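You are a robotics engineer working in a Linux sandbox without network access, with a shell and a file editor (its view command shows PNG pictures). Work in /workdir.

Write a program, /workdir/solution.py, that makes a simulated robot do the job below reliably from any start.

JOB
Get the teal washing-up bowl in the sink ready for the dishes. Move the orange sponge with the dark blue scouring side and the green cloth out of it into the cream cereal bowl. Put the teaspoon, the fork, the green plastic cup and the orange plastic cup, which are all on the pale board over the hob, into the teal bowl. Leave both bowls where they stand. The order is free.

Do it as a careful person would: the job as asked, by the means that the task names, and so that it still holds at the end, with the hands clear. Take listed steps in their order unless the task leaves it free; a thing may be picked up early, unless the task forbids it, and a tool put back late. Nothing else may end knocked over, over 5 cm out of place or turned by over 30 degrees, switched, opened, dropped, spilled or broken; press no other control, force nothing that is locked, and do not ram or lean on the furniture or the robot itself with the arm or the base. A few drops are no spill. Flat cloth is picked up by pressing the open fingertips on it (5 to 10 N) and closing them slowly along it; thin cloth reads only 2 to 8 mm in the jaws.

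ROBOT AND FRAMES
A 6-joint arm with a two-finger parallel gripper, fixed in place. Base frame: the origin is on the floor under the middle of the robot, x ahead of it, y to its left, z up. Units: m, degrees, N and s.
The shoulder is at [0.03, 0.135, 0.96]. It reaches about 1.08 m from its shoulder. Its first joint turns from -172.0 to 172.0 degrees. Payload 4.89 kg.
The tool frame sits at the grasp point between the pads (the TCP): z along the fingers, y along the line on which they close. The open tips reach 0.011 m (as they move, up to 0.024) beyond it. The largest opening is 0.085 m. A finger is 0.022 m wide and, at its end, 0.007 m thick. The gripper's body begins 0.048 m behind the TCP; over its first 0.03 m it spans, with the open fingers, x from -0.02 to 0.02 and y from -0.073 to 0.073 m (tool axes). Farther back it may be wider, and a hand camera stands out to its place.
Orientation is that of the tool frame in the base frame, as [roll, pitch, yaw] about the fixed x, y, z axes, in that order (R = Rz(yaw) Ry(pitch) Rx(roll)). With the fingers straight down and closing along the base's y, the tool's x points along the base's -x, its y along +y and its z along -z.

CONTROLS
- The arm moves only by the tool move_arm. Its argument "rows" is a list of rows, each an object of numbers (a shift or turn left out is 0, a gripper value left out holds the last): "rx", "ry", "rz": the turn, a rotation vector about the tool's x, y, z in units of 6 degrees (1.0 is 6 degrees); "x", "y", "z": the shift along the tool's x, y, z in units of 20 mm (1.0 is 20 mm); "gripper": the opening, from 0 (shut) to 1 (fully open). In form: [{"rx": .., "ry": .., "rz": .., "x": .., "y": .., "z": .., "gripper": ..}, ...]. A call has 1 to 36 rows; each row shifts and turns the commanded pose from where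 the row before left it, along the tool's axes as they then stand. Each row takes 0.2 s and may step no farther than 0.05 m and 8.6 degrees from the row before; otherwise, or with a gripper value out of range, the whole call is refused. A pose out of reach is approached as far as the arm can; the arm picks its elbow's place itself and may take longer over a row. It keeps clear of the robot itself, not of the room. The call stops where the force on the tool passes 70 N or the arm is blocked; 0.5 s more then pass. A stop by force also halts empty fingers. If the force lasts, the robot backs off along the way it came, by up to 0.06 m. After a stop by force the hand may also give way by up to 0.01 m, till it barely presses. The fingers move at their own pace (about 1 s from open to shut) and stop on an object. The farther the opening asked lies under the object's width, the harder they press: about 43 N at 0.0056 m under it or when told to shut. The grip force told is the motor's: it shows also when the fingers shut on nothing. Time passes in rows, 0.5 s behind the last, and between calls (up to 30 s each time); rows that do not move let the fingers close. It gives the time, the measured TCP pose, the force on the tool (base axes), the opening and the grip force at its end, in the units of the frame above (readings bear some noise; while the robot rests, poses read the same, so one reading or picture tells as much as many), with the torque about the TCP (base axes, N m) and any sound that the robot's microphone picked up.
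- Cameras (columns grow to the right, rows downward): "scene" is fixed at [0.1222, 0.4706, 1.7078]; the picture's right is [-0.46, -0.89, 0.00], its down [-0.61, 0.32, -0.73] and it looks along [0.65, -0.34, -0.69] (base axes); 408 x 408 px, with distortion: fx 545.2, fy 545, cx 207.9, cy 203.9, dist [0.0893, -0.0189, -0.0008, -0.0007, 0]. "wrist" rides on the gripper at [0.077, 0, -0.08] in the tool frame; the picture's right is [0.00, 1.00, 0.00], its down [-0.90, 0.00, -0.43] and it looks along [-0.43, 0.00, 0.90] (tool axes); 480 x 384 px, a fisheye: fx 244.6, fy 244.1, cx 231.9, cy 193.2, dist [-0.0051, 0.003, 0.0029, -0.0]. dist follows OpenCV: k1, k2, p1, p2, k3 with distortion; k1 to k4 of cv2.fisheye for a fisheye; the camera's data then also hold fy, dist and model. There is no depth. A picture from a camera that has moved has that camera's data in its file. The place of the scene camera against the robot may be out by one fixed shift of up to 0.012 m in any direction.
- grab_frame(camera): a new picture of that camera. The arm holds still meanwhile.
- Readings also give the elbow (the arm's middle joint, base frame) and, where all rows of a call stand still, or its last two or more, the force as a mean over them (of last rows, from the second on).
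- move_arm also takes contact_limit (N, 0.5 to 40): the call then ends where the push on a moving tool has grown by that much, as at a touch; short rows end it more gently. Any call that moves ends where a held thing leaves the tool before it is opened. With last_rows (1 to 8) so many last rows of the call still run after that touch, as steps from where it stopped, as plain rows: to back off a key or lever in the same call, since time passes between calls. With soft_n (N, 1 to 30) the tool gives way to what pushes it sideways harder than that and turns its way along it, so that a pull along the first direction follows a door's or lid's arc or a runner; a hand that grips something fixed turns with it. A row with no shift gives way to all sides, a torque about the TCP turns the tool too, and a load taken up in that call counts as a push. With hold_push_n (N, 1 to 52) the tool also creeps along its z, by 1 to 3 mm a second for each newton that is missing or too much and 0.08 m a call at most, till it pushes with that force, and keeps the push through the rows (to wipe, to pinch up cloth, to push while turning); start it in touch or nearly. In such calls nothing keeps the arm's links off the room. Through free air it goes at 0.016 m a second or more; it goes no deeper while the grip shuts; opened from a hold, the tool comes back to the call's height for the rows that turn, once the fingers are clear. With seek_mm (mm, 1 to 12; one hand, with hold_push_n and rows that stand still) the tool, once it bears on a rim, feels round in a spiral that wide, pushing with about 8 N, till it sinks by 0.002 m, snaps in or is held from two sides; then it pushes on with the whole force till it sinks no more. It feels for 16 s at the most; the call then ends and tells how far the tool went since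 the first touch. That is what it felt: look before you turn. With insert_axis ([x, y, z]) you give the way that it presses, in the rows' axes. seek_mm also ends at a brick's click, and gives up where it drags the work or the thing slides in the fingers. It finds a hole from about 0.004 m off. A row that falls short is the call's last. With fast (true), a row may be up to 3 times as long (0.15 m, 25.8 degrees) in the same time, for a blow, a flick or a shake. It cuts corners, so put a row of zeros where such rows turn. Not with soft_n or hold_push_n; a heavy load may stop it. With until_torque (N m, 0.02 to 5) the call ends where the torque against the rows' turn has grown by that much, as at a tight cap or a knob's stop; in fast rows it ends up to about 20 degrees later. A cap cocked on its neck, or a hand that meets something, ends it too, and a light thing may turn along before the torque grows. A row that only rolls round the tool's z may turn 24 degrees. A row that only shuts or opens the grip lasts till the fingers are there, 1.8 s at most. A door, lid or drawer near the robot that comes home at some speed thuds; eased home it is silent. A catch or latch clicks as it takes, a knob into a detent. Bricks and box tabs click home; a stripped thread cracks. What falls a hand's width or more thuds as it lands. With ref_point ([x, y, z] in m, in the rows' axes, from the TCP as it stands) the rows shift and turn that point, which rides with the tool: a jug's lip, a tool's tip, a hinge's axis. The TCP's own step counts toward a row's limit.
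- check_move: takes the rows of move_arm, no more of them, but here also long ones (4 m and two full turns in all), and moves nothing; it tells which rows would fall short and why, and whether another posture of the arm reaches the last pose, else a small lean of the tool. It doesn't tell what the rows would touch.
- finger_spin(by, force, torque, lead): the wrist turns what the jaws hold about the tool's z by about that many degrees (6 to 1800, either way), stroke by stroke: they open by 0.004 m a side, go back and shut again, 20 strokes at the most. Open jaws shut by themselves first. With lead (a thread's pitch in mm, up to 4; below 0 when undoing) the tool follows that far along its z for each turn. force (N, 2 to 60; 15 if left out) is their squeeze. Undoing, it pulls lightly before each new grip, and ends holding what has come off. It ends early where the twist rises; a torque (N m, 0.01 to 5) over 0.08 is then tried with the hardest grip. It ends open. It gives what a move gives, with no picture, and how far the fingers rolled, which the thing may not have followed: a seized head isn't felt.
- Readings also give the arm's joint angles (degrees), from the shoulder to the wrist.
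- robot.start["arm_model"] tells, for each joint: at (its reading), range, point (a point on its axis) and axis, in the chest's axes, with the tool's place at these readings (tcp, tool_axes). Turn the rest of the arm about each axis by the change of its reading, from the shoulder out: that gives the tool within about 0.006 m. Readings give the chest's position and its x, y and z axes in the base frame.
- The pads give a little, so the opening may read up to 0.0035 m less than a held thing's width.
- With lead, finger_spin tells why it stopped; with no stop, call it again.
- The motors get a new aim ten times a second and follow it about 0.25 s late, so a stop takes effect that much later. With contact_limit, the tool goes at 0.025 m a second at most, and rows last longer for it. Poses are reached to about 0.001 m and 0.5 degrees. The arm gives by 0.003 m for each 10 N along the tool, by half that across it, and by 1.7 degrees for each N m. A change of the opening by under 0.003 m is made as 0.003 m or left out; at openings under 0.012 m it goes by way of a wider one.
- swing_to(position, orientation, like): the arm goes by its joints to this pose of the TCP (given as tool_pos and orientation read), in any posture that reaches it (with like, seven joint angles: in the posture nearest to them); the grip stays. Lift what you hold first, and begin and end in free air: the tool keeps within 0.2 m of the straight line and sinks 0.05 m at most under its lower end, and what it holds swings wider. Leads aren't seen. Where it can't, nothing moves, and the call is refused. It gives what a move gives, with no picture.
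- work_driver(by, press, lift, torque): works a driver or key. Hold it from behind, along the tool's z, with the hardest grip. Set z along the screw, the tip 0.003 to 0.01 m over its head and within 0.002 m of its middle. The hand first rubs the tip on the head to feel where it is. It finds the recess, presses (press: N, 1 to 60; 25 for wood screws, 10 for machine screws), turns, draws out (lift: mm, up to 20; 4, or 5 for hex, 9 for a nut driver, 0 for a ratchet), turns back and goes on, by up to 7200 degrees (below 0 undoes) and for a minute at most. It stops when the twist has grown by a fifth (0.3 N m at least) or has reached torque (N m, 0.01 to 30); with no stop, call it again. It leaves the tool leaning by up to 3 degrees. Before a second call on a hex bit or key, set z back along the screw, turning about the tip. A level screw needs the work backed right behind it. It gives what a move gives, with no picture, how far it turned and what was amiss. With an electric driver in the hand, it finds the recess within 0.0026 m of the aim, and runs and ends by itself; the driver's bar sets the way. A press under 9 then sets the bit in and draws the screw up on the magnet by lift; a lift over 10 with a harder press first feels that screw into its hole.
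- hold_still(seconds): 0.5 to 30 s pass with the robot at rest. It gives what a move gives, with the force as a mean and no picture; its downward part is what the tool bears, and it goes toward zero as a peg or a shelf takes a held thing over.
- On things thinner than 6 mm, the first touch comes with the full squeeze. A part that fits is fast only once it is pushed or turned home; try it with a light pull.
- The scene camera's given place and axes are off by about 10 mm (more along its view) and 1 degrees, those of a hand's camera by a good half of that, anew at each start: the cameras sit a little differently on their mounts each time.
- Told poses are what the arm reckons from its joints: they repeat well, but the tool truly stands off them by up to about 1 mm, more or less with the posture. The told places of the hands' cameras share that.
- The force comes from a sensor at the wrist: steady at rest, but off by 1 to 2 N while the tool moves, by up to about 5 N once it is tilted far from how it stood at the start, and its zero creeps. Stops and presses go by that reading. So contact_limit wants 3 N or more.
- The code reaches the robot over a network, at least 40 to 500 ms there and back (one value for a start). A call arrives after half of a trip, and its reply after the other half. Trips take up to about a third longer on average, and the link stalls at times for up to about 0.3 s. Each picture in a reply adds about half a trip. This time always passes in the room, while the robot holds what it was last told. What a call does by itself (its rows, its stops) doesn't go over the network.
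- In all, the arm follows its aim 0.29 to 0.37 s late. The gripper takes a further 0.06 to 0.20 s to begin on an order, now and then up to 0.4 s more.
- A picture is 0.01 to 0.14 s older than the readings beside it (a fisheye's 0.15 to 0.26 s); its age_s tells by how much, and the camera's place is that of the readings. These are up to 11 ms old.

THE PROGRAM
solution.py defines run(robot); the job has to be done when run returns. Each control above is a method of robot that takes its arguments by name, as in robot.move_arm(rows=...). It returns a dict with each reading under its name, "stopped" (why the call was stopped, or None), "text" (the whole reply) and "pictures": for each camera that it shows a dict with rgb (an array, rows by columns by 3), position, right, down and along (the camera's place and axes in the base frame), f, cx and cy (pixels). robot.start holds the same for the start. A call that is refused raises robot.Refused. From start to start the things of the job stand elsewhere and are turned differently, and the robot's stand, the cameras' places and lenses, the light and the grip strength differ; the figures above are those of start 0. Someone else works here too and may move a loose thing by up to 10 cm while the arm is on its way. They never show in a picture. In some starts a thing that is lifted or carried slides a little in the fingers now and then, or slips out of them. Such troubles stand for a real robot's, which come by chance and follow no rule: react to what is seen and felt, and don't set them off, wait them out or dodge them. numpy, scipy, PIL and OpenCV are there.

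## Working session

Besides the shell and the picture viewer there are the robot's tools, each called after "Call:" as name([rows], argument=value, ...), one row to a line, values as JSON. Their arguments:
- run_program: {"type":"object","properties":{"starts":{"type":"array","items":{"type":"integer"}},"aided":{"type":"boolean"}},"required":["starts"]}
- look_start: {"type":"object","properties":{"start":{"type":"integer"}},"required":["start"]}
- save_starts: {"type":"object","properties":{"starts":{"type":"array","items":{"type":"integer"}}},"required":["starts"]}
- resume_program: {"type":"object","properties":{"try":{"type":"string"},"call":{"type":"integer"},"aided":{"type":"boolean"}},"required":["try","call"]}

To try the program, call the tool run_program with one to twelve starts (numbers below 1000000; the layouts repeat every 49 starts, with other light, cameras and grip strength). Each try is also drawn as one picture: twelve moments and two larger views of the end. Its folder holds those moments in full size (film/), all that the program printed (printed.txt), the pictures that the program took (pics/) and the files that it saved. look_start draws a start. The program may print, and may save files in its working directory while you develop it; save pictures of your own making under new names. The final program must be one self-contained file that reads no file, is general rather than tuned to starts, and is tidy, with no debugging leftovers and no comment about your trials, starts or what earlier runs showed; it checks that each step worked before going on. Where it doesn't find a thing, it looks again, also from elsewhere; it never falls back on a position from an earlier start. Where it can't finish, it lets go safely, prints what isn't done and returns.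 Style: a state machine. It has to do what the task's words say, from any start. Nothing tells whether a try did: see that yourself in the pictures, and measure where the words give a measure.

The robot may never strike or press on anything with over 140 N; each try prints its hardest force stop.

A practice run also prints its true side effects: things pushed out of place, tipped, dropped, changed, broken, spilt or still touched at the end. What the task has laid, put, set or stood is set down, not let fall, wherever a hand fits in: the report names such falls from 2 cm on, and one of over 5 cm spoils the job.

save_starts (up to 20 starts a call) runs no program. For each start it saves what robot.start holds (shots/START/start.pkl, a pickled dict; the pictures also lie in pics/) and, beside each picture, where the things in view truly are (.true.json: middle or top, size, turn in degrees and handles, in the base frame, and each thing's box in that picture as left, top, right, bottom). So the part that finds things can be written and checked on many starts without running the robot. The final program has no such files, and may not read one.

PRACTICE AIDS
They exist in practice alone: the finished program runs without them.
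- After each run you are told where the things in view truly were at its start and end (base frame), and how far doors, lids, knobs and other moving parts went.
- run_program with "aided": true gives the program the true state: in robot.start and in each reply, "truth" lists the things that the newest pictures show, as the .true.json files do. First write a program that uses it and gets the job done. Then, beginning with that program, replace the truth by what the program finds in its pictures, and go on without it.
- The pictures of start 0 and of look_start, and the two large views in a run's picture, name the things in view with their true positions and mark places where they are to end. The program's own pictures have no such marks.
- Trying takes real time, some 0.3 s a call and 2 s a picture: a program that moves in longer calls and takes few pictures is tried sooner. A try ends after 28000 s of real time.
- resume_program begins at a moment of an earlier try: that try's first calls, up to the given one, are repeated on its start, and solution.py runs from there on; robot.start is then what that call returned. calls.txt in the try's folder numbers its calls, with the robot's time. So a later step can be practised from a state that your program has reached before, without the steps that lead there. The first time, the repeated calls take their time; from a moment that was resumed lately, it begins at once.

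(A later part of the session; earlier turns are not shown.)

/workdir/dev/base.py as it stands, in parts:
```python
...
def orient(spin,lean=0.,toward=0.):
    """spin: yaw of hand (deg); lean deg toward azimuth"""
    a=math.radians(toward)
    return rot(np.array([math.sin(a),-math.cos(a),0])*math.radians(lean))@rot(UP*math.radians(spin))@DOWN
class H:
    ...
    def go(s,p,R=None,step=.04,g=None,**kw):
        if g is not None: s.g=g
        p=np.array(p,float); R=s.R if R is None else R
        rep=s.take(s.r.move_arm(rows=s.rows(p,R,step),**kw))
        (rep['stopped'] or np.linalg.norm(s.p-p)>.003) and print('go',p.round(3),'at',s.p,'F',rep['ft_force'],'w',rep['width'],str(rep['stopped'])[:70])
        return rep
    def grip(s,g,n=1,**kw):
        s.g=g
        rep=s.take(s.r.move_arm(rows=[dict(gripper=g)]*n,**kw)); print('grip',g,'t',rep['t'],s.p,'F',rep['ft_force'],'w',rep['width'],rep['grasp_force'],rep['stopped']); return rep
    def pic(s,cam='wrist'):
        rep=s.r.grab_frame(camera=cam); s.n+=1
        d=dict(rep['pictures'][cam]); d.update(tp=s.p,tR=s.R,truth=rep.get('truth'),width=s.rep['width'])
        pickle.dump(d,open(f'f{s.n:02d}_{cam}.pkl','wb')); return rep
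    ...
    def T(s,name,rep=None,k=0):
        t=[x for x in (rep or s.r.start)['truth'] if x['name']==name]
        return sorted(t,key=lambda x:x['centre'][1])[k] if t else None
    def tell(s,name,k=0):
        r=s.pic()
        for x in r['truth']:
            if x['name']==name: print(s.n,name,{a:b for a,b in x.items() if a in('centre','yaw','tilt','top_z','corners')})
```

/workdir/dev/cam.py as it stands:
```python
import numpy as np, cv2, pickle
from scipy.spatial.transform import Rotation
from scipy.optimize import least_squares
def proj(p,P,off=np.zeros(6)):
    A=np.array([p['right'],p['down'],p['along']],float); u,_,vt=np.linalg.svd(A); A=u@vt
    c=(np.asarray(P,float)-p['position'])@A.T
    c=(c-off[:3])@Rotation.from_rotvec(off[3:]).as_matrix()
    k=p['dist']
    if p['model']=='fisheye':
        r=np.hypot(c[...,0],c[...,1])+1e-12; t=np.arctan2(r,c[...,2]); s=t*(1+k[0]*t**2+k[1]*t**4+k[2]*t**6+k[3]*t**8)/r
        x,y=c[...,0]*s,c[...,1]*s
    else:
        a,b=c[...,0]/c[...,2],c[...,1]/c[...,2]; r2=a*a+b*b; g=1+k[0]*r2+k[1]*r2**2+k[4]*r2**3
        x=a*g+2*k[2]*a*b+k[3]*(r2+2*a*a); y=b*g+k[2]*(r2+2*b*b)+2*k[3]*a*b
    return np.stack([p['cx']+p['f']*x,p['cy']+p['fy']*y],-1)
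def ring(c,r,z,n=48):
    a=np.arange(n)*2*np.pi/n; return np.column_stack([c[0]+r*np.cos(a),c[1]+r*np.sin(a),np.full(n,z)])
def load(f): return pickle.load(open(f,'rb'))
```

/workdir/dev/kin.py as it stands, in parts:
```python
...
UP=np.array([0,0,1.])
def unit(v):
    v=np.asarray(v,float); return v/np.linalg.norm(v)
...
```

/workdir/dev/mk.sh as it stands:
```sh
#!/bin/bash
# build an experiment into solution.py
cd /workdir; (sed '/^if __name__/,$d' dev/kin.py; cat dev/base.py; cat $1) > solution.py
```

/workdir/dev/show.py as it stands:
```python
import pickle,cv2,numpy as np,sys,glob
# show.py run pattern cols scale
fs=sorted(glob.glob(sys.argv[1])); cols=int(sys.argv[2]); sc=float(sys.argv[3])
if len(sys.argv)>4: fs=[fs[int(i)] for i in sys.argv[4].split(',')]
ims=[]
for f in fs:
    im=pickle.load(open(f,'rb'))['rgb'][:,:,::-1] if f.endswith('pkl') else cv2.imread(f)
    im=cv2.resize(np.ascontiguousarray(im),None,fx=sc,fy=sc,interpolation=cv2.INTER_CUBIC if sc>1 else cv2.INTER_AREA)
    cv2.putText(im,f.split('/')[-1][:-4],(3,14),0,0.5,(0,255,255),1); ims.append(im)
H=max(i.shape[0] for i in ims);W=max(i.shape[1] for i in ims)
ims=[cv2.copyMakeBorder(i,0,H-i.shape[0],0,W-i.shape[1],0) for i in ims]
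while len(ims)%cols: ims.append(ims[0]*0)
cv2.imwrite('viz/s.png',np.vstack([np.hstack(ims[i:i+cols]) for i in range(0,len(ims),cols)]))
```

```bash
cd /workdir; cut -c1-200 runs/008_start4/printed.txt | head -22; python dev/show.py 'runs/008_start4/f[0-9]*.pkl' 5 0.66 0,2,3,7,8,10,11,13,15,16,17,18,23,24,25,27,28,34,35,36
```

```text
go [ 0.845 -0.229  0.854] at [ 0.8465 -0.2319  0.8732] F [-0.1, -0.6, 0.6] w 0.0409 stopped in row 1: the force on the tool changed by as much as was aske
grip 0.23529411764705882 t 60.6 [ 0.8465 -0.232   0.874 ] F [0.0, -0.7, 1.7] w 0.0203 1.7 None
grip 0.11764705882352941 t 61.7 [ 0.8464 -0.2322  0.8741] F [0.2, -0.4, 1.6] w 0.0088 7.5 None
3 scouring sponge {'centre': [0.845, -0.227, 0.817], 'corners': [[0.889, -0.229, 0.854], [0.872, -0.194, 0.779], [0.8, -0.225, 0.786], [0.818, -0.263, 0.852]], 'top_z': 0.861}
4 scouring sponge {'centre': [0.739, -0.154, 1.044], 'corners': [[0.784, -0.181, 1.07], [0.772, -0.121, 1.011], [0.694, -0.125, 1.018], [0.705, -0.188, 1.077]], 'top_z': 1.089}
6 scouring sponge {'centre': [0.675, 0.212, 1.065], 'corners': [[0.72, 0.175, 1.068], [0.708, 0.259, 1.06], [0.63, 0.251, 1.063], [0.642, 0.165, 1.07]], 'top_z': 1.092}
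go [0.682 0.165 0.98 ] at [0.6824 0.164  0.9844] F [-1.4, -1.0, 1.9] w 0.0085 stopped in row 3: the force on the tool changed by as much as was aske
8 scouring sponge {'centre': [0.676, 0.212, 0.978], 'corners': [[0.72, 0.178, 0.962], [0.711, 0.257, 0.989], [0.632, 0.25, 0.99], [0.641, 0.168, 0.969]], 'top_z': 1.008}
grip 0.47058823529411764 t 78.5 [0.6823 0.1652 0.9861] F [-0.9, 0.3, 5.0] w 0.0412 0.0 None
10 scouring sponge {'centre': [0.675, 0.209, 0.99], 'corners': [[0.718, 0.177, 0.975], [0.708, 0.252, 1.013], [0.629, 0.241, 1.009], [0.645, 0.165, 0.974]], 'top_z': 1.028}
11 scouring sponge {'centre': [0.676, 0.21, 0.991], 'corners': [[0.718, 0.172, 0.988], [0.71, 0.257, 1.001], [0.632, 0.251, 0.994], [0.64, 0.166, 0.983]], 'top_z': 1.02}
go [0.682 0.187 0.97 ] at [0.6824 0.1867 1.0071] F [-0.4, -0.4, 1.1] w 0.0 stopped in row 3: the force on the tool changed by as much as was aske
13 scouring sponge {'centre': [0.676, 0.209, 0.989], 'corners': [[0.72, 0.172, 0.98], [0.711, 0.256, 0.998], [0.632, 0.25, 0.991], [0.64, 0.164, 0.982]], 'top_z': 1.017}
go [0.711 0.346 0.92 ] at [0.7108 0.3459 0.9359] F [-0.2, -0.3, 1.5] w 0.0301 stopped in row 2: the force on the tool changed by as much as was aske
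grip 0 t 96.0 [0.7109 0.3458 0.9386] F [-0.3, -0.2, 0.7] w 0.0065 40.7 None
16 teaspoon {'centre': [0.711, 0.346, 1.061], 'yaw': 158.0, 'tilt': 0}
17 teaspoon {'centre': [0.816, -0.161, 0.88], 'yaw': 90.0, 'tilt': 0}
go [ 0.816 -0.161  0.79 ] at [ 0.8156 -0.1607  0.8006] F [-0.1, -0.6, 1.0] w 0.0065 stopped in row 3: the force on the tool changed by as much as was aske
18 teaspoon {'centre': [0.815, -0.161, 0.781], 'yaw': 90.0, 'tilt': 0}
grip 0.3529411764705882 t 111.8 [ 0.8156 -0.1607  0.8006] F [-0.3, -0.5, 0.5] w 0.0301 0.0 None
19 teaspoon {'centre': [0.815, -0.161, 0.781], 'yaw': 90.0, 'tilt': 0}
go [0.69 0.42 0.92] at [0.6904 0.4205 0.936 ] F [-0.1, -0.2, 1.8] w 0.0301 stopped in row 2: the force on the tool changed by as much as was aske
```

View /workdir/viz/s.png

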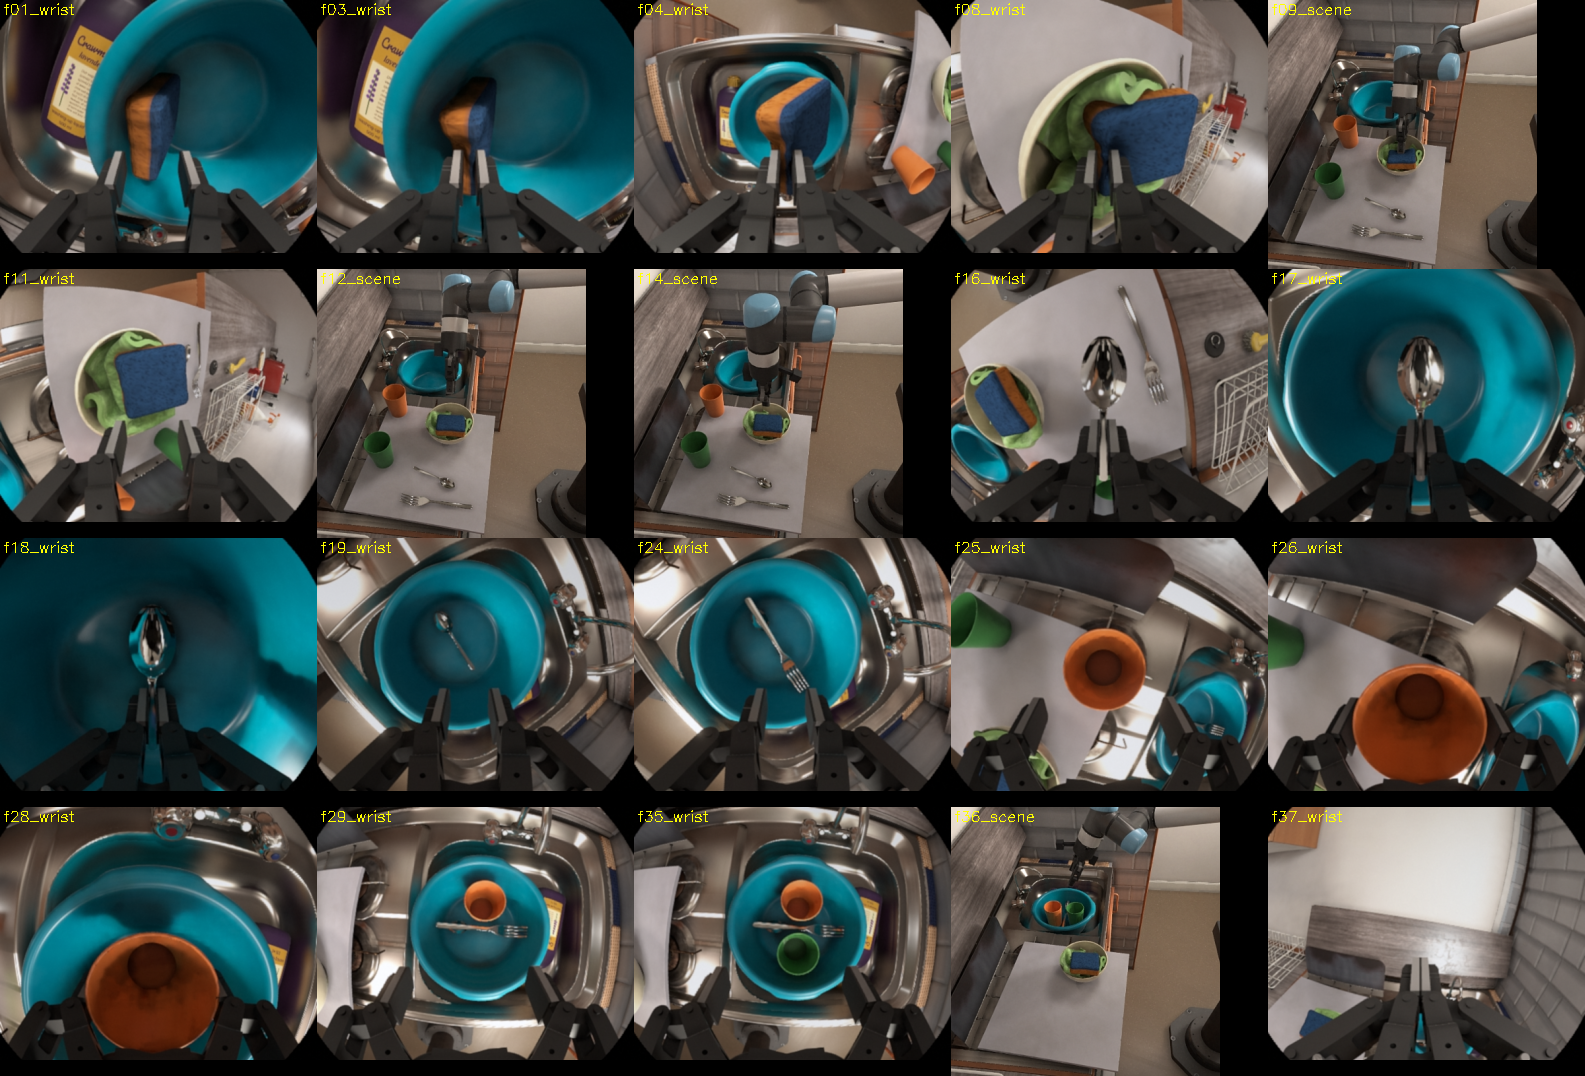

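```bash
cd /workdir; sed -n 14,22p runs/006_start4/calls.txt | tr '\n' ';'; cat > dev/e5.py <<'E'
def run(robot):
    h=H(robot); h.g=0
    W=np.array([.816,-.161,0]); b=np.array([.682,.187,0])
    R=orient(-150,0,0)
    h.go(b+UP*1.04,R,step=.01)
    h.go(b+UP*.98,orient(-90),step=.01)
    h.go(b+UP*.94,contact_limit=6); h.tell('microfibre cloth')
    h.grip(.3,2); h.go(b+UP*1.07,step=.02); h.tell('microfibre cloth'); h.pic('scene')
    top=np.array([.8495,-.2395,.8625]); out=unit([.39,-.92,0])
    h.go([.72,-.16,1.05],orient(-20,10,0))
    R=orient(23,8,23)
    p=top-out*.002
    h.go(p+[-.03,0,.1],R,g=.04/.085)
    h.go(p+UP*.03,R)
    h.go(p+UP*.012,R,contact_limit=4)
    p=p-out*.008-UP*.006
    h.go(p,R,contact_limit=5); h.pic()
    for w in (.02,.008): h.grip(w/.085,1)
    h.tell('scouring sponge')
    h.go(p+[-.03,.02,.09],R,step=.02)
    h.go([p[0]-.1,p[1]+.06,1.1],orient(0),step=.02); h.tell('scouring sponge')
    R2=orient(0,42,90)
    h.go(b+[0,-.028,1.1],R2,step=.02); h.tell('scouring sponge');h.pic('scene')
    c=np.array(h.T('scouring sponge',robot.grab_frame(camera='wrist'))['centre']); d=c-h.p; print('offset',d)
    q=b-d*[1,1,0]
    h.go(q+UP*1.05)
    h.go(q+UP*.97,R2,contact_limit=4); h.tell('scouring sponge');h.pic('scene')
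    y=R2[:,1]*np.sign(R2[2,1])
    h.go(h.p+y*.012,g=.034/.085,step=.003); h.tell('scouring sponge')
    h.go(h.p-R2[:,2]*.05,step=.01);h.go(h.p+UP*.06); h.tell('scouring sponge');h.pic('scene')
    for f in (4,8,12):
        h.go(b+[0,0,1.06],orient(0),g=0.3)
        h.go(b+[0,0,.95],contact_limit=f);h.tell('scouring sponge'); h.go(b+[0,0,1.08]);h.tell('scouring sponge');h.tell('microfibre cloth');h.pic('scene')
E
dev/mk.sh dev/e5.py; cat > dev/tri.py <<'E'
import sys; sys.path.insert(0,'dev')
from cam import *
ims=[]
for i in (37,38,39):
    p=load(f'runs/008_start4/f{i}_wrist.pkl'); ims.append(p['rgb'][:,:,::-1]); print(p['position'])
cv2.imwrite('viz/s1.png',np.hstack(ims))
E
python dev/tri.py
```

```text
14 29.7 s grab_frame;15 29.9 s grab_frame;16 34.2 s move_arm;17 34.3 s grab_frame;18 34.5 s grab_frame;19 37.4 s move_arm;20 37.5 s grab_frame;21 37.7 s grab_frame;22 42.0 s move_arm;[0.4647 0.014  1.3677]
[0.4654 0.1611 1.3697]
[0.4663 0.1987 1.2698]
```

Call:
resume_program(try="006_start4", call=16, aided=true)

```text
start 4: the program ran to its end; ended at 103 s after 55 calls; force stops 0; side effects: none; picture: runs/009_start4/film.png
truly, at the start (base frame, m): scouring sponge middle [0.845, -0.229, 0.819]; cereal bowl middle [0.682, 0.187, 0.946], turned -51.0 degrees; microfibre cloth middle [0.824, -0.138, 0.792], its own corners [[0.768, -0.074, 0.842], [0.739, -0.21, 0.805], [0.875, -0.146, 0.812], [0.897, -0.11, 0.824]], 41% lying open; teaspoon middle [0.711, 0.346, 0.919], turned 158.0 degrees; washing-up bowl middle [0.816, -0.16, 0.824], turned -87.0 degrees; fork middle [0.69, 0.42, 0.923], turned 0.0 degrees; plastic cup middle [0.874, 0.111, 0.962], turned 174.0 degrees; plastic cup middle [0.87, 0.305, 0.962], turned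 151.0 degrees
truly, at the end (base frame, m): scouring sponge middle [0.844, -0.225, 0.819]; cereal bowl middle [0.682, 0.187, 0.946], turned -51.0 degrees; microfibre cloth middle [0.683, 0.192, 0.952], its own corners [[0.659, 0.196, 0.923], [0.638, 0.142, 0.963], [0.74, 0.164, 0.974], [0.659, 0.244, 0.962]], 20% lying open; teaspoon middle [0.711, 0.346, 0.919], turned 158.0 degrees; washing-up bowl middle [0.814, -0.156, 0.824], turned -87.0 degrees; fork middle [0.69, 0.42, 0.923], turned 0.0 degrees; plastic cup middle [0.874, 0.111, 0.962], turned 174.0 degrees; plastic cup middle [0.87, 0.305, 0.962], turned 151.0 degrees; hob cover board middle [0.737, 0.279, 0.906], turned -93.0 degrees; flame guard middle [0.982, 0.264, 0.978], turned to 94.0 degrees (shut 0.0, open 94.0); sink plug's pull ring middle [0.729, 0.575, 0.887], turned to -0.0 degrees (shut 0.0, open 180.0); sink plug middle [0.74, 0.575, 0.884], turned -90.0 degrees; folding leaf middle [1.079, 0.0, 1.091], turned to -0.0 degrees (shut 0.0, open 165.0)
truly, parts that move: tap spout turns from 0 (shut) to 90 (open) degrees: 0 at the start, 0 to 0 on the way, 0 at the end; hot tap turns from 0 (shut) to 120 (open) degrees: 0 at the start, 0 to 0 on the way, 0 at the end; spout hinge turns from 0 (shut) to 88 (open) degrees: 0 at the start, 0 to 0 on the way, 0 at the end; cold tap turns from 0 (shut) to 120 (open) degrees: 0 at the start, 0 to 0 on the way, 0 at the end; folding leaf turns from 0 (shut) to 165 (open) degrees: -0 at the start, -0 to -0 on the way, -0 at the end; worktop lid turns from 0 (shut) to 97 (open) degrees: 97 at the start, 97 to 97 on the way, 97 at the end; front ring knob turns from 0 (shut) to 150 (open) degrees: 0 at the start, 0 to 0 on the way, 0 at the end; flame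 guard turns from 0 (shut) to 94 (open) degrees: 94 at the start, 94 to 94 on the way, 94 at the end
'corners': [[0.889, -0.23, 0.855], [0.87, -0.189, 0.783], [0.798, -0.218, 0.781], [0.816, -0.262, 0.853]], 'top_z': 0.863}
11 scouring sponge {'centre': [0.844, -0.225, 0.819], 'corners': [[0.889, -0.23, 0.855], [0.87, -0.189, 0.783], [0.798, -0.218, 0.781], [0.816, -0.262, 0.853]], 'top_z': 0.863}
12 scouring sponge {'centre': [0.844, -0.225, 0.819], 'corners': [[0.889, -0.23, 0.855], [0.87, -0.189, 0.783], [0.798, -0.218, 0.781], [0.816, -0.262, 0.853]], 'top_z': 0.863}
go [0.682 0.187 0.95 ] at [0.6824 0.1871 0.9709] F [-1.0, 0.0, 3.1] w 0.0252 stopped in row 3: the force on the tool changed by as much as was aske
14 scouring sponge {'centre': [0.844, -0.225, 0.819], 'corners': [[0.889, -0.23, 0.855], [0.87, -0.189, 0.783], [0.798, -0.218, 0.781], [0.816, -0.262, 0.853]], 'top_z': 0.863}
15 scouring sponge {'centre': [0.844, -0.225, 0.819], 'corners': [[0.889, -0.23, 0.855], [0.87, -0.189, 0.783], [0.798, -0.218, 0.781], [0.816, -0.262, 0.853]], 'top_z': 0.863}
16 microfibre cloth {'centre': [0.685, 0.191, 0.953], 'corners': [[0.725, 0.239, 0.981], [0.638, 0.23, 0.961], [0.64, 0.141, 0.962], [0.725, 0.136, 0.977]], 'top_z': 1.002}
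go [0.682 0.187 0.95 ] at [0.6822 0.1865 0.9675] F [0.0, 0.0, 4.8] w 0.0252 stopped in row 3: the force on the tool changed by as much as was aske
18 scouring sponge {'centre': [0.844, -0.225, 0.819], 'corners': [[0.889, -0.23, 0.855], [0.87, -0.189, 0.783], [0.798, -0.218, 0.781], [0.816, -0.262, 0.853]], 'top_z': 0.863}
19 scouring sponge {'centre': [0.844, -0.225, 0.819], 'corners': [[0.889, -0.23, 0.855], [0.87, -0.189, 0.783], [0.798, -0.218, 0.781], [0.816, -0.262, 0.853]], 'top_z': 0.863}
20 microfibre cloth {'centre': [0.684, 0.191, 0.952], 'corners': [[0.724, 0.239, 0.981], [0.64, 0.231, 0.96], [0.639, 0.141, 0.963], [0.722, 0.134, 0.977]], 'top_z': 1.001}
go [0.682 0.187 0.95 ] at [0.6823 0.1873 0.9658] F [-0.6, -0.1, 6.0] w 0.0252 stopped in row 3: the force on the tool changed by as much as was aske
22 scouring sponge {'centre': [0.844, -0.225, 0.819], 'corners': [[0.889, -0.23, 0.855], [0.87, -0.189, 0.783], [0.798, -0.218, 0.781], [0.816, -0.262, 0.853]], 'top_z': 0.863}
23 scouring sponge {'centre': [0.844, -0.225, 0.819], 'corners': [[0.889, -0.23, 0.855], [0.87, -0.189, 0.783], [0.798, -0.218, 0.781], [0.816, -0.262, 0.853]], 'top_z': 0.863}
24 microfibre cloth {'centre': [0.683, 0.192, 0.952], 'corners': [[0.722, 0.239, 0.982], [0.64, 0.232, 0.96], [0.638, 0.142, 0.963], [0.727, 0.138, 0.976]], 'top_z': 1.0}
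```

View /workdir/viz/s1.png

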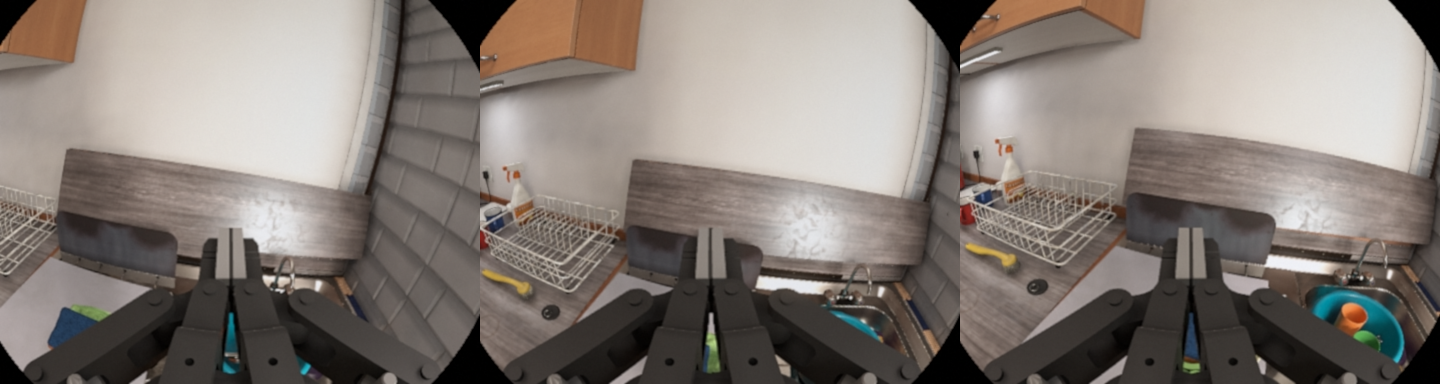

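```bash
cd /workdir; cut -c1-170 runs/009_start4/printed.txt | head -11; python dev/show.py 'runs/009_start4/f[0-9]*.pkl' 4 0.7 0,1,3,4; cat >> dev/tri.py <<'E'
off=np.load('dev/off4.npy'); ps=[load(f'runs/008_start4/f{i}_wrist.pkl') for i in (37,38,39)]
for n,pts in dict(cupb_back=[(74,61),(635-480,70),(1141-960,38)],cupb_front=[None,(575-480,58),(1081-960,9)],lid_tl=[(67,149),(634-480,159),(1135-960,128)],guard_tl=[(58,211),(628-480,225),(1128-960,193)],guard_tr=[(176,234),(761-480,246),(1275-960,214)],taptop=[(287,257),(860-480,264),(1380-960,240)],lid_tr=[(368,198),(927-480,203),None]).items():
    r=least_squares(lambda X:np.concatenate([proj(p,X,off)-q for p,q in zip(ps,pts) if q]),[1,0,1.2]); print(n,r.x.round(3),abs(r.fun).max().round(1))
E
python dev/tri.py
```

```text
go [0.682 0.187 0.94 ] at [0.6817 0.1869 0.964 ] F [-0.3, 0.3, 4.1] w 0.0072 stopped in row 2: the force on the tool changed by as much as was aske
1 microfibre cloth {'centre': [0.686, 0.191, 0.948], 'corners': [[0.717, 0.244, 0.977], [0.658, 0.244, 0.962], [0.629, 0.155, 0.966], [0.733, 0.146, 0.974]], 'top_z': 0.9
grip 0.3 t 44.0 [0.6816 0.187  0.9645] F [-0.4, -0.2, 2.0] w 0.0248 0.1 None
2 microfibre cloth {'centre': [0.686, 0.191, 0.956], 'corners': [[0.728, 0.238, 0.986], [0.632, 0.225, 0.964], [0.641, 0.139, 0.963], [0.729, 0.139, 0.978]], 'top_z': 1.0
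go [ 0.849 -0.238  0.874] at [ 0.8495 -0.2376  0.892 ] F [-0.8, 0.1, 1.5] w 0.04 stopped in row 1: the force on the tool changed by as much as was aske
go [ 0.846 -0.23   0.856] at [ 0.8495 -0.2376  0.8918] F [-0.1, -0.4, 2.2] w 0.04 stopped in row 1: the force on the tool changed by as much as was aske
grip 0.23529411764705882 t 55.5 [ 0.8493 -0.2375  0.8908] F [-0.5, 0.0, 0.1] w 0.02 0.1 None
grip 0.09411764705882353 t 56.9 [ 0.8493 -0.2375  0.8908] F [-0.5, 0.0, 0.1] w 0.0085 0.1 None
5 scouring sponge {'centre': [0.844, -0.225, 0.819], 'corners': [[0.889, -0.23, 0.855], [0.87, -0.189, 0.783], [0.798, -0.218, 0.781], [0.816, -0.262, 0.853]], 'top_z': 0
6 scouring sponge {'centre': [0.844, -0.225, 0.819], 'corners': [[0.889, -0.23, 0.855], [0.87, -0.189, 0.783], [0.798, -0.218, 0.781], [0.816, -0.262, 0.853]], 'top_z': 0
7 scouring sponge {'centre': [0.844, -0.225, 0.819], 'corners': [[0.889, -0.23, 0.855], [0.87, -0.189, 0.783], [0.798, -0.218, 0.781], [0.816, -0.262, 0.853]], 'top_z': 0
[0.4647 0.014  1.3677]
[0.4654 0.1611 1.3697]
[0.4663 0.1987 1.2698]
cupb_back [1.143 0.51  1.468] 1.0
cupb_front [0.873 0.522 1.465] 2.1
lid_tl [1.124 0.495 1.192] 1.0
guard_tl [1.004 0.457 1.035] 0.3
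guard_tr [0.993 0.089 1.046] 0.8
taptop [ 0.977 -0.201  1.029] 3.2
lid_tr [ 1.129 -0.487  1.188] 0.5
```

View /workdir/viz/s.png

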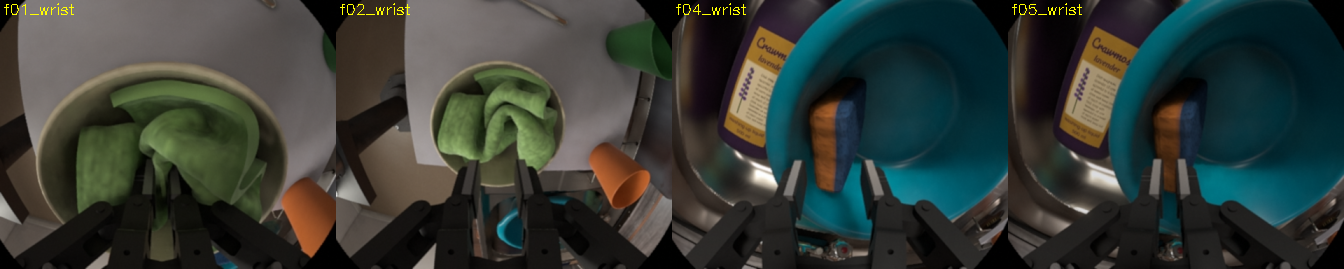

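```bash
cd /workdir; cat > dev/e6.py <<'E'
def run(robot):
    h=H(robot); h.g=0
    W=np.array([.816,-.161,0]); b=np.array([.682,.187,0])
    top=np.array([.8495,-.2395,.8625]); out=unit([.39,-.92,0])
    h.go([.72,-.16,1.05],orient(-20,10,0))
    R=orient(23,8,23)
    p=top+out*.002
    h.go(p+[-.03,0,.1],R,g=0)
    h.go(p+UP*.035,R)
    h.go(p+UP*.021,R,contact_limit=3); h.tell('scouring sponge')
    h.go(h.p-out*.02+UP*.001,step=.005); h.tell('scouring sponge')
    h.go(h.p-out*.025-UP*.002,step=.005); h.tell('scouring sponge')
    h.go(h.p-out*.02-UP*.012,step=.005); h.tell('scouring sponge')
    h.go(W+UP*.92,orient(23)); h.tell('scouring sponge')
    for w0,f,w1 in ((.05,7,.012),(.06,5,.025),(.035,8,.0)):
        c=np.array(h.T('scouring sponge',robot.grab_frame(camera='wrist'))['centre'])
        h.go(c+UP*.05,g=w0/.085); h.go(c+UP*.01,contact_limit=f); h.pic()
        for w in np.linspace(w0,w1,4)[1:]: h.grip(w/.085,1)
        h.pic(); z=h.p.copy()
        h.go(h.p+UP*.06,step=.015); h.tell('scouring sponge'); print(h.rep['width'],h.rep['grasp_force'])
        h.go(h.p+[.02,0,0]);h.go(h.p-[.02,0,0]); h.tell('scouring sponge')
        h.go(z+UP*.005,step=.015); h.grip(w0/.085,1); h.go(W+UP*.9); h.tell('scouring sponge')
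E
dev/mk.sh dev/e6.py
```

```text
(no output)
```

Call:
resume_program(try="006_start4", call=30, aided=true)

```text
start 4: the program ran to its end; ended at 113 s after 64 calls; force stops 0; side effects: none; picture: runs/010_start4/film.png
truly, at the start (base frame, m): scouring sponge middle [0.845, -0.229, 0.819]; cereal bowl middle [0.682, 0.187, 0.946], turned -51.0 degrees; microfibre cloth middle [0.824, -0.138, 0.792], its own corners [[0.768, -0.074, 0.842], [0.739, -0.21, 0.805], [0.875, -0.146, 0.812], [0.897, -0.11, 0.824]], 41% lying open; teaspoon middle [0.711, 0.346, 0.919], turned 158.0 degrees; washing-up bowl middle [0.816, -0.16, 0.824], turned -87.0 degrees; fork middle [0.69, 0.42, 0.923], turned 0.0 degrees; plastic cup middle [0.874, 0.111, 0.962], turned 174.0 degrees; plastic cup middle [0.87, 0.305, 0.962], turned 151.0 degrees
truly, at the end (base frame, m): scouring sponge middle [0.81, -0.155, 0.788]; cereal bowl middle [0.682, 0.187, 0.946], turned -51.0 degrees; microfibre cloth middle [0.681, 0.194, 0.956], its own corners [[0.655, 0.199, 0.923], [0.652, 0.133, 0.963], [0.719, 0.136, 0.966], [0.699, 0.195, 0.922]], 24% lying open; teaspoon middle [0.711, 0.346, 0.919], turned 158.0 degrees; washing-up bowl middle [0.816, -0.161, 0.824], turned -87.0 degrees; fork middle [0.69, 0.42, 0.923], turned 0.0 degrees; plastic cup middle [0.874, 0.111, 0.962], turned 174.0 degrees; plastic cup middle [0.87, 0.305, 0.962], turned 151.0 degrees; hot tap middle [1.001, -0.167, 0.876], turned to 0.0 degrees (shut 0.0, open 120.0); washing-up liquid bottle middle [0.821, -0.313, 0.795], turned 80.0 degrees; bottle cap middle [0.722, -0.295, 0.795], turned 80.0 degrees; tap spout middle [0.99, -0.216, 0.982], turned to 0.0 degrees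 (shut 0.0, open 90.0); cold tap middle [1.001, -0.269, 0.877], turned to 0.0 degrees (shut 0.0, open 120.0); spout hinge middle [1.023, -0.217, 0.879], turned to 0.0 degrees (shut 0.0, open 88.0); folding leaf middle [1.079, 0.0, 1.091], turned to -0.0 degrees (shut 0.0, open 165.0); worktop lid middle [1.115, -0.003, 1.049], turned to 97.0 degrees (shut 0.0, open 97.0)
truly, parts that move: tap spout turns from 0 (shut) to 90 (open) degrees: 0 at the start, 0 to 0 on the way, 0 at the end; hot tap turns from 0 (shut) to 120 (open) degrees: 0 at the start, 0 to 0 on the way, 0 at the end; cold tap turns from 0 (shut) to 120 (open) degrees: 0 at the start, 0 to 0 on the way, 0 at the end; spout hinge turns from 0 (shut) to 88 (open) degrees: 0 at the start, 0 to 0 on the way, 0 at the end; folding leaf turns from 0 (shut) to 165 (open) degrees: -0 at the start, -0 to -0 on the way, -0 at the end; worktop lid turns from 0 (shut) to 97 (open) degrees: 97 at the start, 97 to 97 on the way, 97 at the end
0.152, 0.786], [0.802, -0.228, 0.787]], 'top_z': 0.803}
go [ 0.821 -0.172  0.798] at [ 0.8213 -0.172   0.8198] F [-1.0, 0.0, 2.9] w 0.0599 stopped in row 2: the force on the tool changed by as much as was aske
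grip 0.5686274509803921 t 87.3 [ 0.8218 -0.1725  0.8205] F [-0.7, -0.1, 4.8] w 0.0484 3.1 None
grip 0.4313725490196078 t 88.7 [ 0.8221 -0.1726  0.8217] F [-0.2, -0.4, 6.4] w 0.0373 5.0 None
grip 0.29411764705882354 t 90.2 [ 0.8214 -0.1724  0.8226] F [0.2, -0.7, 8.2] w 0.0248 6.3 None
go [ 0.821 -0.172  0.883] at [ 0.8213 -0.172   0.8582] F [-0.4, -0.2, 0.2] w 0.0236 stopped in row 4: the held thing left the tool; the commanded pose is 
13 scouring sponge {'centre': [0.814, -0.161, 0.788], 'corners': [[0.869, -0.181, 0.789], [0.83, -0.106, 0.787], [0.76, -0.144, 0.786], [0.799, -0.218, 0.787]], 'top_z': 0.803}
0.0236 0.0
14 scouring sponge {'centre': [0.814, -0.161, 0.788], 'corners': [[0.869, -0.181, 0.789], [0.83, -0.106, 0.787], [0.76, -0.144, 0.786], [0.799, -0.218, 0.787]], 'top_z': 0.803}
grip 0.7058823529411764 t 96.5 [ 0.8218 -0.1722  0.827 ] F [-0.7, -0.3, 0.4] w 0.0605 0.2 None
15 scouring sponge {'centre': [0.814, -0.161, 0.788], 'corners': [[0.869, -0.181, 0.789], [0.831, -0.105, 0.787], [0.76, -0.142, 0.786], [0.798, -0.217, 0.787]], 'top_z': 0.803}
go [ 0.814 -0.161  0.798] at [ 0.8153 -0.1612  0.8229] F [-1.2, 1.2, 3.8] w 0.0356 stopped in row 1: the force on the tool changed by as much as was aske
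grip 0.27450980392156865 t 102.9 [ 0.8146 -0.1613  0.8233] F [-0.6, 0.6, 5.1] w 0.0223 3.1 None
grip 0.13725490196078433 t 104.2 [ 0.8145 -0.161   0.8237] F [0.0, 0.5, 4.8] w 0.0115 4.3 None
grip 0.0 t 105.8 [ 0.815  -0.1614  0.8235] F [0.6, -0.3, 3.9] w 0.0 33.5 None
go [ 0.815 -0.161  0.884] at [ 0.8141 -0.1606  0.8622] F [-0.5, 0.5, 0.4] w 0.0 stopped in row 3: the held thing left the tool; the commanded pose is 
18 scouring sponge {'centre': [0.81, -0.155, 0.788], 'corners': [[0.868, -0.158, 0.789], [0.809, -0.097, 0.787], [0.752, -0.155, 0.786], [0.812, -0.214, 0.787]], 'top_z': 0.803}
0.0 33.8
19 scouring sponge {'centre': [0.81, -0.155, 0.788], 'corners': [[0.868, -0.158, 0.789], [0.809, -0.097, 0.787], [0.752, -0.155, 0.786], [0.812, -0.214, 0.787]], 'top_z': 0.803}
grip 0.411764705882353 t 112.1 [ 0.8149 -0.1613  0.8283] F [-0.4, -0.3, 0.8] w 0.0347 0.1 None
20 scouring sponge {'centre': [0.81, -0.155, 0.788], 'corners': [[0.868, -0.158, 0.789], [0.809, -0.097, 0.787], [0.752, -0.155, 0.786], [0.812, -0.214, 0.787]], 'top_z': 0.803}
```

```bash
cd /workdir; r=$(ls -d runs/* | tail -1); sed -e "s/'corners.*]], //" -e 's/stopped in.*//' $r/printed.txt | cut -c1-170 | head -40; python dev/show.py "$r/f[0-9]*.pkl" 5 0.6 0,1,2,3,4,5,6,7,10,11,12,15,16,17,19
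```

```text
1 scouring sponge {'centre': [0.845, -0.23, 0.818], 'top_z': 0.862}
2 scouring sponge {'centre': [0.841, -0.22, 0.818], 'top_z': 0.863}
3 scouring sponge {'centre': [0.836, -0.209, 0.818], 'top_z': 0.862}
4 scouring sponge {'centre': [0.833, -0.2, 0.814], 'top_z': 0.856}
5 scouring sponge {'centre': [0.819, -0.166, 0.788], 'top_z': 0.804}
go [ 0.819 -0.166  0.798] at [ 0.8202 -0.166   0.8209] F [-0.5, -0.3, 3.7] w 0.05 
grip 0.4392156862745098 t 70.5 [ 0.8199 -0.1663  0.822 ] F [-0.5, 0.1, 5.2] w 0.0376 3.3 None
grip 0.2901960784313725 t 72.2 [ 0.8196 -0.1659  0.8224] F [-0.4, 0.2, 6.4] w 0.0252 4.1 None
grip 0.1411764705882353 t 74.4 [ 0.82  -0.166  0.822] F [-0.5, -0.4, 6.8] w 0.0124 2.7 None
go [ 0.82  -0.166  0.882] at [ 0.8197 -0.1658  0.8646] F [-0.4, 0.2, -0.1] w 0.0121 
8 scouring sponge {'centre': [0.82, -0.169, 0.788], 'top_z': 0.803}
0.0121 0.1
9 scouring sponge {'centre': [0.82, -0.169, 0.788], 'top_z': 0.803}
grip 0.5882352941176471 t 80.8 [ 0.8199 -0.1662  0.8273] F [0.1, -0.3, 0.4] w 0.05 0.0 None
10 scouring sponge {'centre': [0.821, -0.172, 0.788], 'top_z': 0.803}
go [ 0.821 -0.172  0.798] at [ 0.8213 -0.172   0.8198] F [-1.0, 0.0, 2.9] w 0.0599 
grip 0.5686274509803921 t 87.3 [ 0.8218 -0.1725  0.8205] F [-0.7, -0.1, 4.8] w 0.0484 3.1 None
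grip 0.4313725490196078 t 88.7 [ 0.8221 -0.1726  0.8217] F [-0.2, -0.4, 6.4] w 0.0373 5.0 None
grip 0.29411764705882354 t 90.2 [ 0.8214 -0.1724  0.8226] F [0.2, -0.7, 8.2] w 0.0248 6.3 None
go [ 0.821 -0.172  0.883] at [ 0.8213 -0.172   0.8582] F [-0.4, -0.2, 0.2] w 0.0236 
13 scouring sponge {'centre': [0.814, -0.161, 0.788], 'top_z': 0.803}
0.0236 0.0
14 scouring sponge {'centre': [0.814, -0.161, 0.788], 'top_z': 0.803}
grip 0.7058823529411764 t 96.5 [ 0.8218 -0.1722  0.827 ] F [-0.7, -0.3, 0.4] w 0.0605 0.2 None
15 scouring sponge {'centre': [0.814, -0.161, 0.788], 'top_z': 0.803}
go [ 0.814 -0.161  0.798] at [ 0.8153 -0.1612  0.8229] F [-1.2, 1.2, 3.8] w 0.0356 
grip 0.27450980392156865 t 102.9 [ 0.8146 -0.1613  0.8233] F [-0.6, 0.6, 5.1] w 0.0223 3.1 None
grip 0.13725490196078433 t 104.2 [ 0.8145 -0.161   0.8237] F [0.0, 0.5, 4.8] w 0.0115 4.3 None
grip 0.0 t 105.8 [ 0.815  -0.1614  0.8235] F [0.6, -0.3, 3.9] w 0.0 33.5 None
go [ 0.815 -0.161  0.884] at [ 0.8141 -0.1606  0.8622] F [-0.5, 0.5, 0.4] w 0.0 
18 scouring sponge {'centre': [0.81, -0.155, 0.788], 'top_z': 0.803}
0.0 33.8
19 scouring sponge {'centre': [0.81, -0.155, 0.788], 'top_z': 0.803}
grip 0.411764705882353 t 112.1 [ 0.8149 -0.1613  0.8283] F [-0.4, -0.3, 0.8] w 0.0347 0.1 None
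20 scouring sponge {'centre': [0.81, -0.155, 0.788], 'top_z': 0.803}
```

View /workdir/viz/s.png

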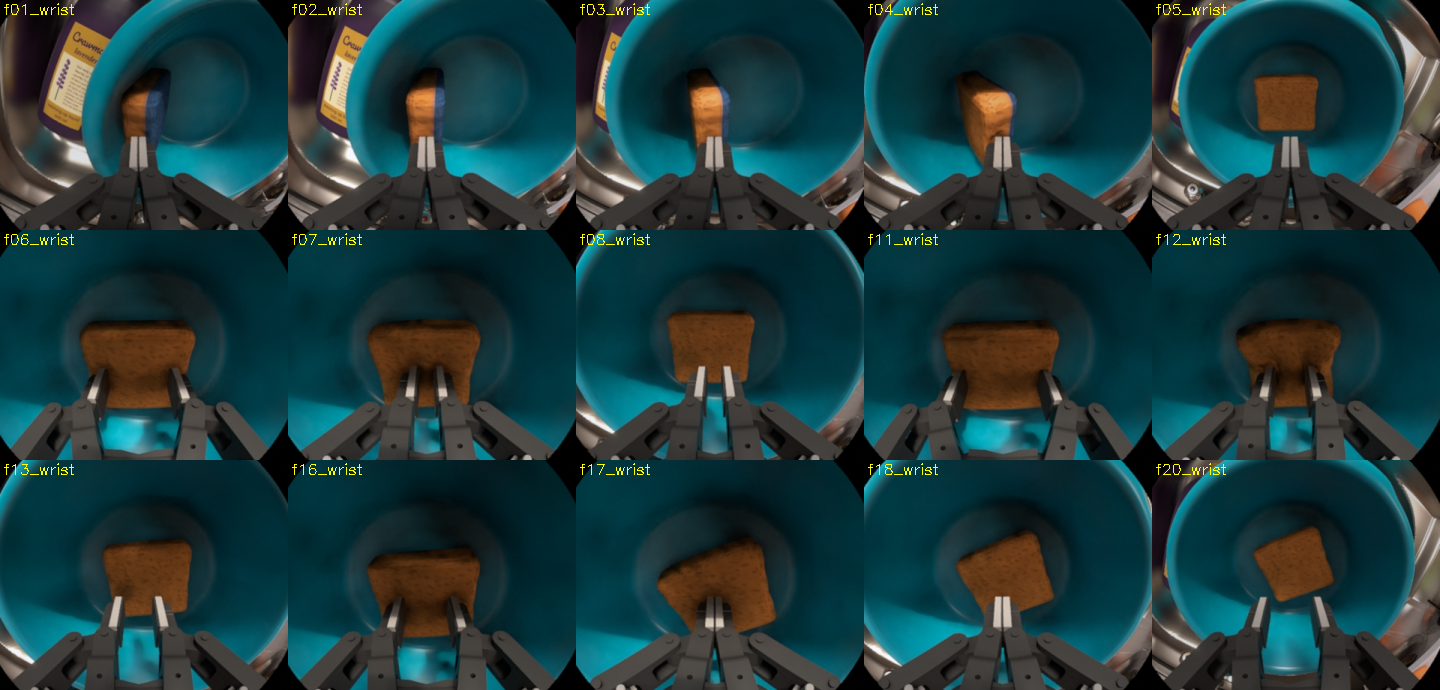

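```bash
cd /workdir; sed -i "s/if a in('centre','yaw','tilt','top_z','corners')/if a in('centre','yaw','tilt','top_z')/" dev/base.py; cat > dev/e7.py <<'E'
def run(robot):
    h=H(robot); h.g=0
    W=np.array([.816,-.161,0]); b=np.array([.682,.187,0])
    top=np.array([.8495,-.2395,.8625]); out=unit([.39,-.92,0])
    h.go([.72,-.16,1.05],orient(-20,10,0))
    R=orient(23,8,23)
    p=top+out*.002
    h.go(p+[-.03,0,.1],R,g=0)
    for d in (.026,):
        h.go(p+UP*.035,R)
        h.go(p+UP*.021,R,contact_limit=3)
        h.go(h.p-out*d,step=.005); h.tell('scouring sponge')
        h.go(h.p+UP*.02,step=.004); h.tell('scouring sponge')
    t=h.T('scouring sponge',robot.grab_frame(camera='wrist')); c=np.array(t['corners']); print(c)
    c=c[np.argsort(c[:,2])[2:]].mean(0)-out*.01
    h.go(c+UP*.023,step=.004);h.go(h.p-out*.06-UP*.015,step=.005);h.go(W+UP*.92,orient(23)); h.tell('scouring sponge')
    def pose():
        t=h.T('scouring sponge',robot.grab_frame(camera='wrist')); k=np.array(t['corners']); e=k[1]-k[0]+k[2]-k[3]; a=math.degrees(math.atan2(e[1],e[0]))
        return k.mean(0),a
    for kind,w1 in (('width',.06),('corner',.025),('corner',.012),('width',.05)):
        c,a=pose()
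        if kind=='corner': a+=45
        a=(a+45)%90-45; R=orient(a)
        if kind=='corner': c=c-R[:,0]*.022
        w0=.085
        h.go(c+UP*.05,R,g=w0/.085); h.go(c+UP*(.006 if kind=='width' else .012),contact_limit=5); h.pic()
        for w in np.linspace(w0,w1,3)[1:]: h.grip(w/.085,1)
        z=h.p.copy()
        h.go(h.p+UP*.06,step=.015); h.tell('scouring sponge'); print(kind,h.rep['width'],h.rep['grasp_force'])
        h.go(h.p+[.02,0,0]);h.go(h.p-[.02,0,0])
        h.go(z+UP*.005,step=.015); h.grip(w0/.085,1); h.go(h.p+UP*.08,step=.01); h.tell('scouring sponge')
E
dev/mk.sh dev/e7.py
```

```text
(no output)
```

Call:
resume_program(try="006_start4", call=30, aided=true)

```text
start 4: the program ran to its end; ended at 139 s after 69 calls; force stops 0; side effects: none; picture: runs/011_start4/film.png
truly, at the start (base frame, m): scouring sponge middle [0.845, -0.229, 0.819]; cereal bowl middle [0.682, 0.187, 0.946], turned -51.0 degrees; microfibre cloth middle [0.824, -0.138, 0.792], its own corners [[0.768, -0.074, 0.842], [0.739, -0.21, 0.805], [0.875, -0.146, 0.812], [0.897, -0.11, 0.824]], 41% lying open; teaspoon middle [0.711, 0.346, 0.919], turned 158.0 degrees; washing-up bowl middle [0.816, -0.16, 0.824], turned -87.0 degrees; fork middle [0.69, 0.42, 0.923], turned 0.0 degrees; plastic cup middle [0.874, 0.111, 0.962], turned 174.0 degrees; plastic cup middle [0.87, 0.305, 0.962], turned 151.0 degrees
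truly, at the end (base frame, m): scouring sponge middle [0.838, -0.185, 0.788]; cereal bowl middle [0.682, 0.187, 0.946], turned -51.0 degrees; microfibre cloth middle [0.681, 0.194, 0.956], its own corners [[0.655, 0.199, 0.923], [0.652, 0.133, 0.963], [0.719, 0.136, 0.966], [0.699, 0.195, 0.922]], 24% lying open; teaspoon middle [0.711, 0.346, 0.919], turned 158.0 degrees; washing-up bowl middle [0.825, -0.174, 0.824], turned -90.0 degrees; fork middle [0.69, 0.42, 0.923], turned 0.0 degrees; plastic cup middle [0.874, 0.111, 0.962], turned 174.0 degrees; plastic cup middle [0.87, 0.305, 0.962], turned 151.0 degrees; hot tap middle [1.001, -0.167, 0.876], turned to 0.0 degrees (shut 0.0, open 120.0); tap spout middle [0.99, -0.216, 0.982], turned to 0.0 degrees (shut 0.0, open 90.0); cold tap middle [1.001, -0.269, 0.877], turned to 0.0 degrees (shut 0.0, open 120.0); spout hinge middle [1.023, -0.217, 0.879], turned to 0.0 degrees (shut 0.0, open 88.0); folding leaf middle [1.079, 0.0, 1.091], turned to -0.0 degrees (shut 0.0, open 165.0); worktop lid middle [1.115, -0.003, 1.049], turned to 97.0 degrees (shut 0.0, open 97.0)
truly, parts that move: tap spout turns from 0 (shut) to 90 (open) degrees: 0 at the start, 0 to 0 on the way, 0 at the end; hot tap turns from 0 (shut) to 120 (open) degrees: 0 at the start, 0 to 0 on the way, 0 at the end; cold tap turns from 0 (shut) to 120 (open) degrees: 0 at the start, 0 to 0 on the way, 0 at the end; spout hinge turns from 0 (shut) to 88 (open) degrees: 0 at the start, 0 to 0 on the way, 0 at the end; folding leaf turns from 0 (shut) to 165 (open) degrees: -0 at the start, -0 to -0 on the way, -0 at the end; worktop lid turns from 0 (shut) to 97 (open) degrees: 97 at the start, 97 to 97 on the way, 97 at the end; sink cupboard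 door turns from 0 (shut) to 100 (open) degrees: 0 at the start, 0 to 0 on the way, 0 at the end
1 scouring sponge {'centre': [0.841, -0.217, 0.818], 'top_z': 0.862}
2 scouring sponge {'centre': [0.84, -0.217, 0.82], 'top_z': 0.863}
[[ 0.882 -0.212  0.849]
 [ 0.872 -0.191  0.789]
 [ 0.798 -0.221  0.785]
 [ 0.807 -0.244  0.849]]
3 scouring sponge {'centre': [0.827, -0.187, 0.788], 'top_z': 0.803}
grip 0.8529411764705883 t 75.3 [ 0.827  -0.1871  0.7938] F [-0.4, -0.1, 2.1] w 0.0724 3.1 None
grip 0.7058823529411764 t 76.8 [ 0.827  -0.1871  0.7944] F [-1.0, 1.2, 3.1] w 0.0592 6.1 None
5 scouring sponge {'centre': [0.827, -0.187, 0.855], 'top_z': 0.89}
width 0.0589 4.6
grip 1.0 t 85.5 [ 0.827  -0.1871  0.7984] F [0.1, -0.2, 0.5] w 0.0851 0.5 None
6 scouring sponge {'centre': [0.827, -0.186, 0.882], 'top_z': 0.912}
grip 0.6470588235294118 t 94.1 [ 0.8475 -0.1959  0.8949] F [0.2, 0.1, 0.5] w 0.0556 4.6 None
grip 0.29411764705882354 t 95.8 [ 0.8475 -0.1959  0.8949] F [0.1, -0.1, 0.5] w 0.0245 4.9 None
8 scouring sponge {'centre': [0.849, -0.193, 0.927], 'top_z': 0.972}
corner 0.0245 5.3
grip 1.0 t 103.0 [ 0.8478 -0.1952  0.9   ] F [0.0, 0.7, 0.9] w 0.0848 0.1 None
9 scouring sponge {'centre': [0.826, -0.209, 0.808], 'top_z': 0.842}
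go [ 0.844 -0.199  0.82 ] at [ 0.8438 -0.1991  0.8393] F [0.2, -0.3, -0.4] w 0.0848 stopped in row 1: the force on the tool changed by as much as was aske
grip 0.5705882352941176 t 111.2 [ 0.8434 -0.1992  0.8401] F [-0.1, -0.2, -0.1] w 0.0488 0.1 None
grip 0.1411764705882353 t 112.8 [ 0.8434 -0.1992  0.8401] F [-0.1, -0.3, 0.0] w 0.0121 0.1 None
11 scouring sponge {'centre': [0.829, -0.204, 0.795], 'top_z': 0.816}
corner 0.0121 0.0
grip 1.0 t 119.8 [ 0.843  -0.1987  0.8455] F [-0.9, 0.2, 0.2] w 0.0851 0.1 None
12 scouring sponge {'centre': [0.829, -0.204, 0.795], 'top_z': 0.816}
go [ 0.828 -0.205  0.806] at [ 0.8276 -0.205   0.81  ] F [0.1, 0.4, 0.5] w 0.0851 stopped in row 2: the force on the tool changed by as much as was aske
grip 0.7941176470588235 t 128.7 [ 0.8283 -0.2059  0.8116] F [-0.3, 0.0, 3.7] w 0.0668 4.1 None
grip 0.5882352941176471 t 130.4 [ 0.8277 -0.2054  0.8135] F [0.3, -0.5, 7.3] w 0.0511 7.4 None
go [ 0.828 -0.205  0.874] at [ 0.8276 -0.2054  0.8669] F [-0.3, 0.3, 0.0] w 0.0497 stopped in row 4: the held thing left the tool; the commanded pose is 
14 scouring sponge {'centre': [0.835, -0.194, 0.788], 'top_z': 0.803}
width 0.0497 0.1
grip 1.0 t 136.8 [ 0.8276 -0.2056  0.8185] F [-0.4, -0.3, 1.0] w 0.0851 0.0 None
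15 scouring sponge {'centre': [0.838, -0.185, 0.788], 'top_z': 0.804}
```

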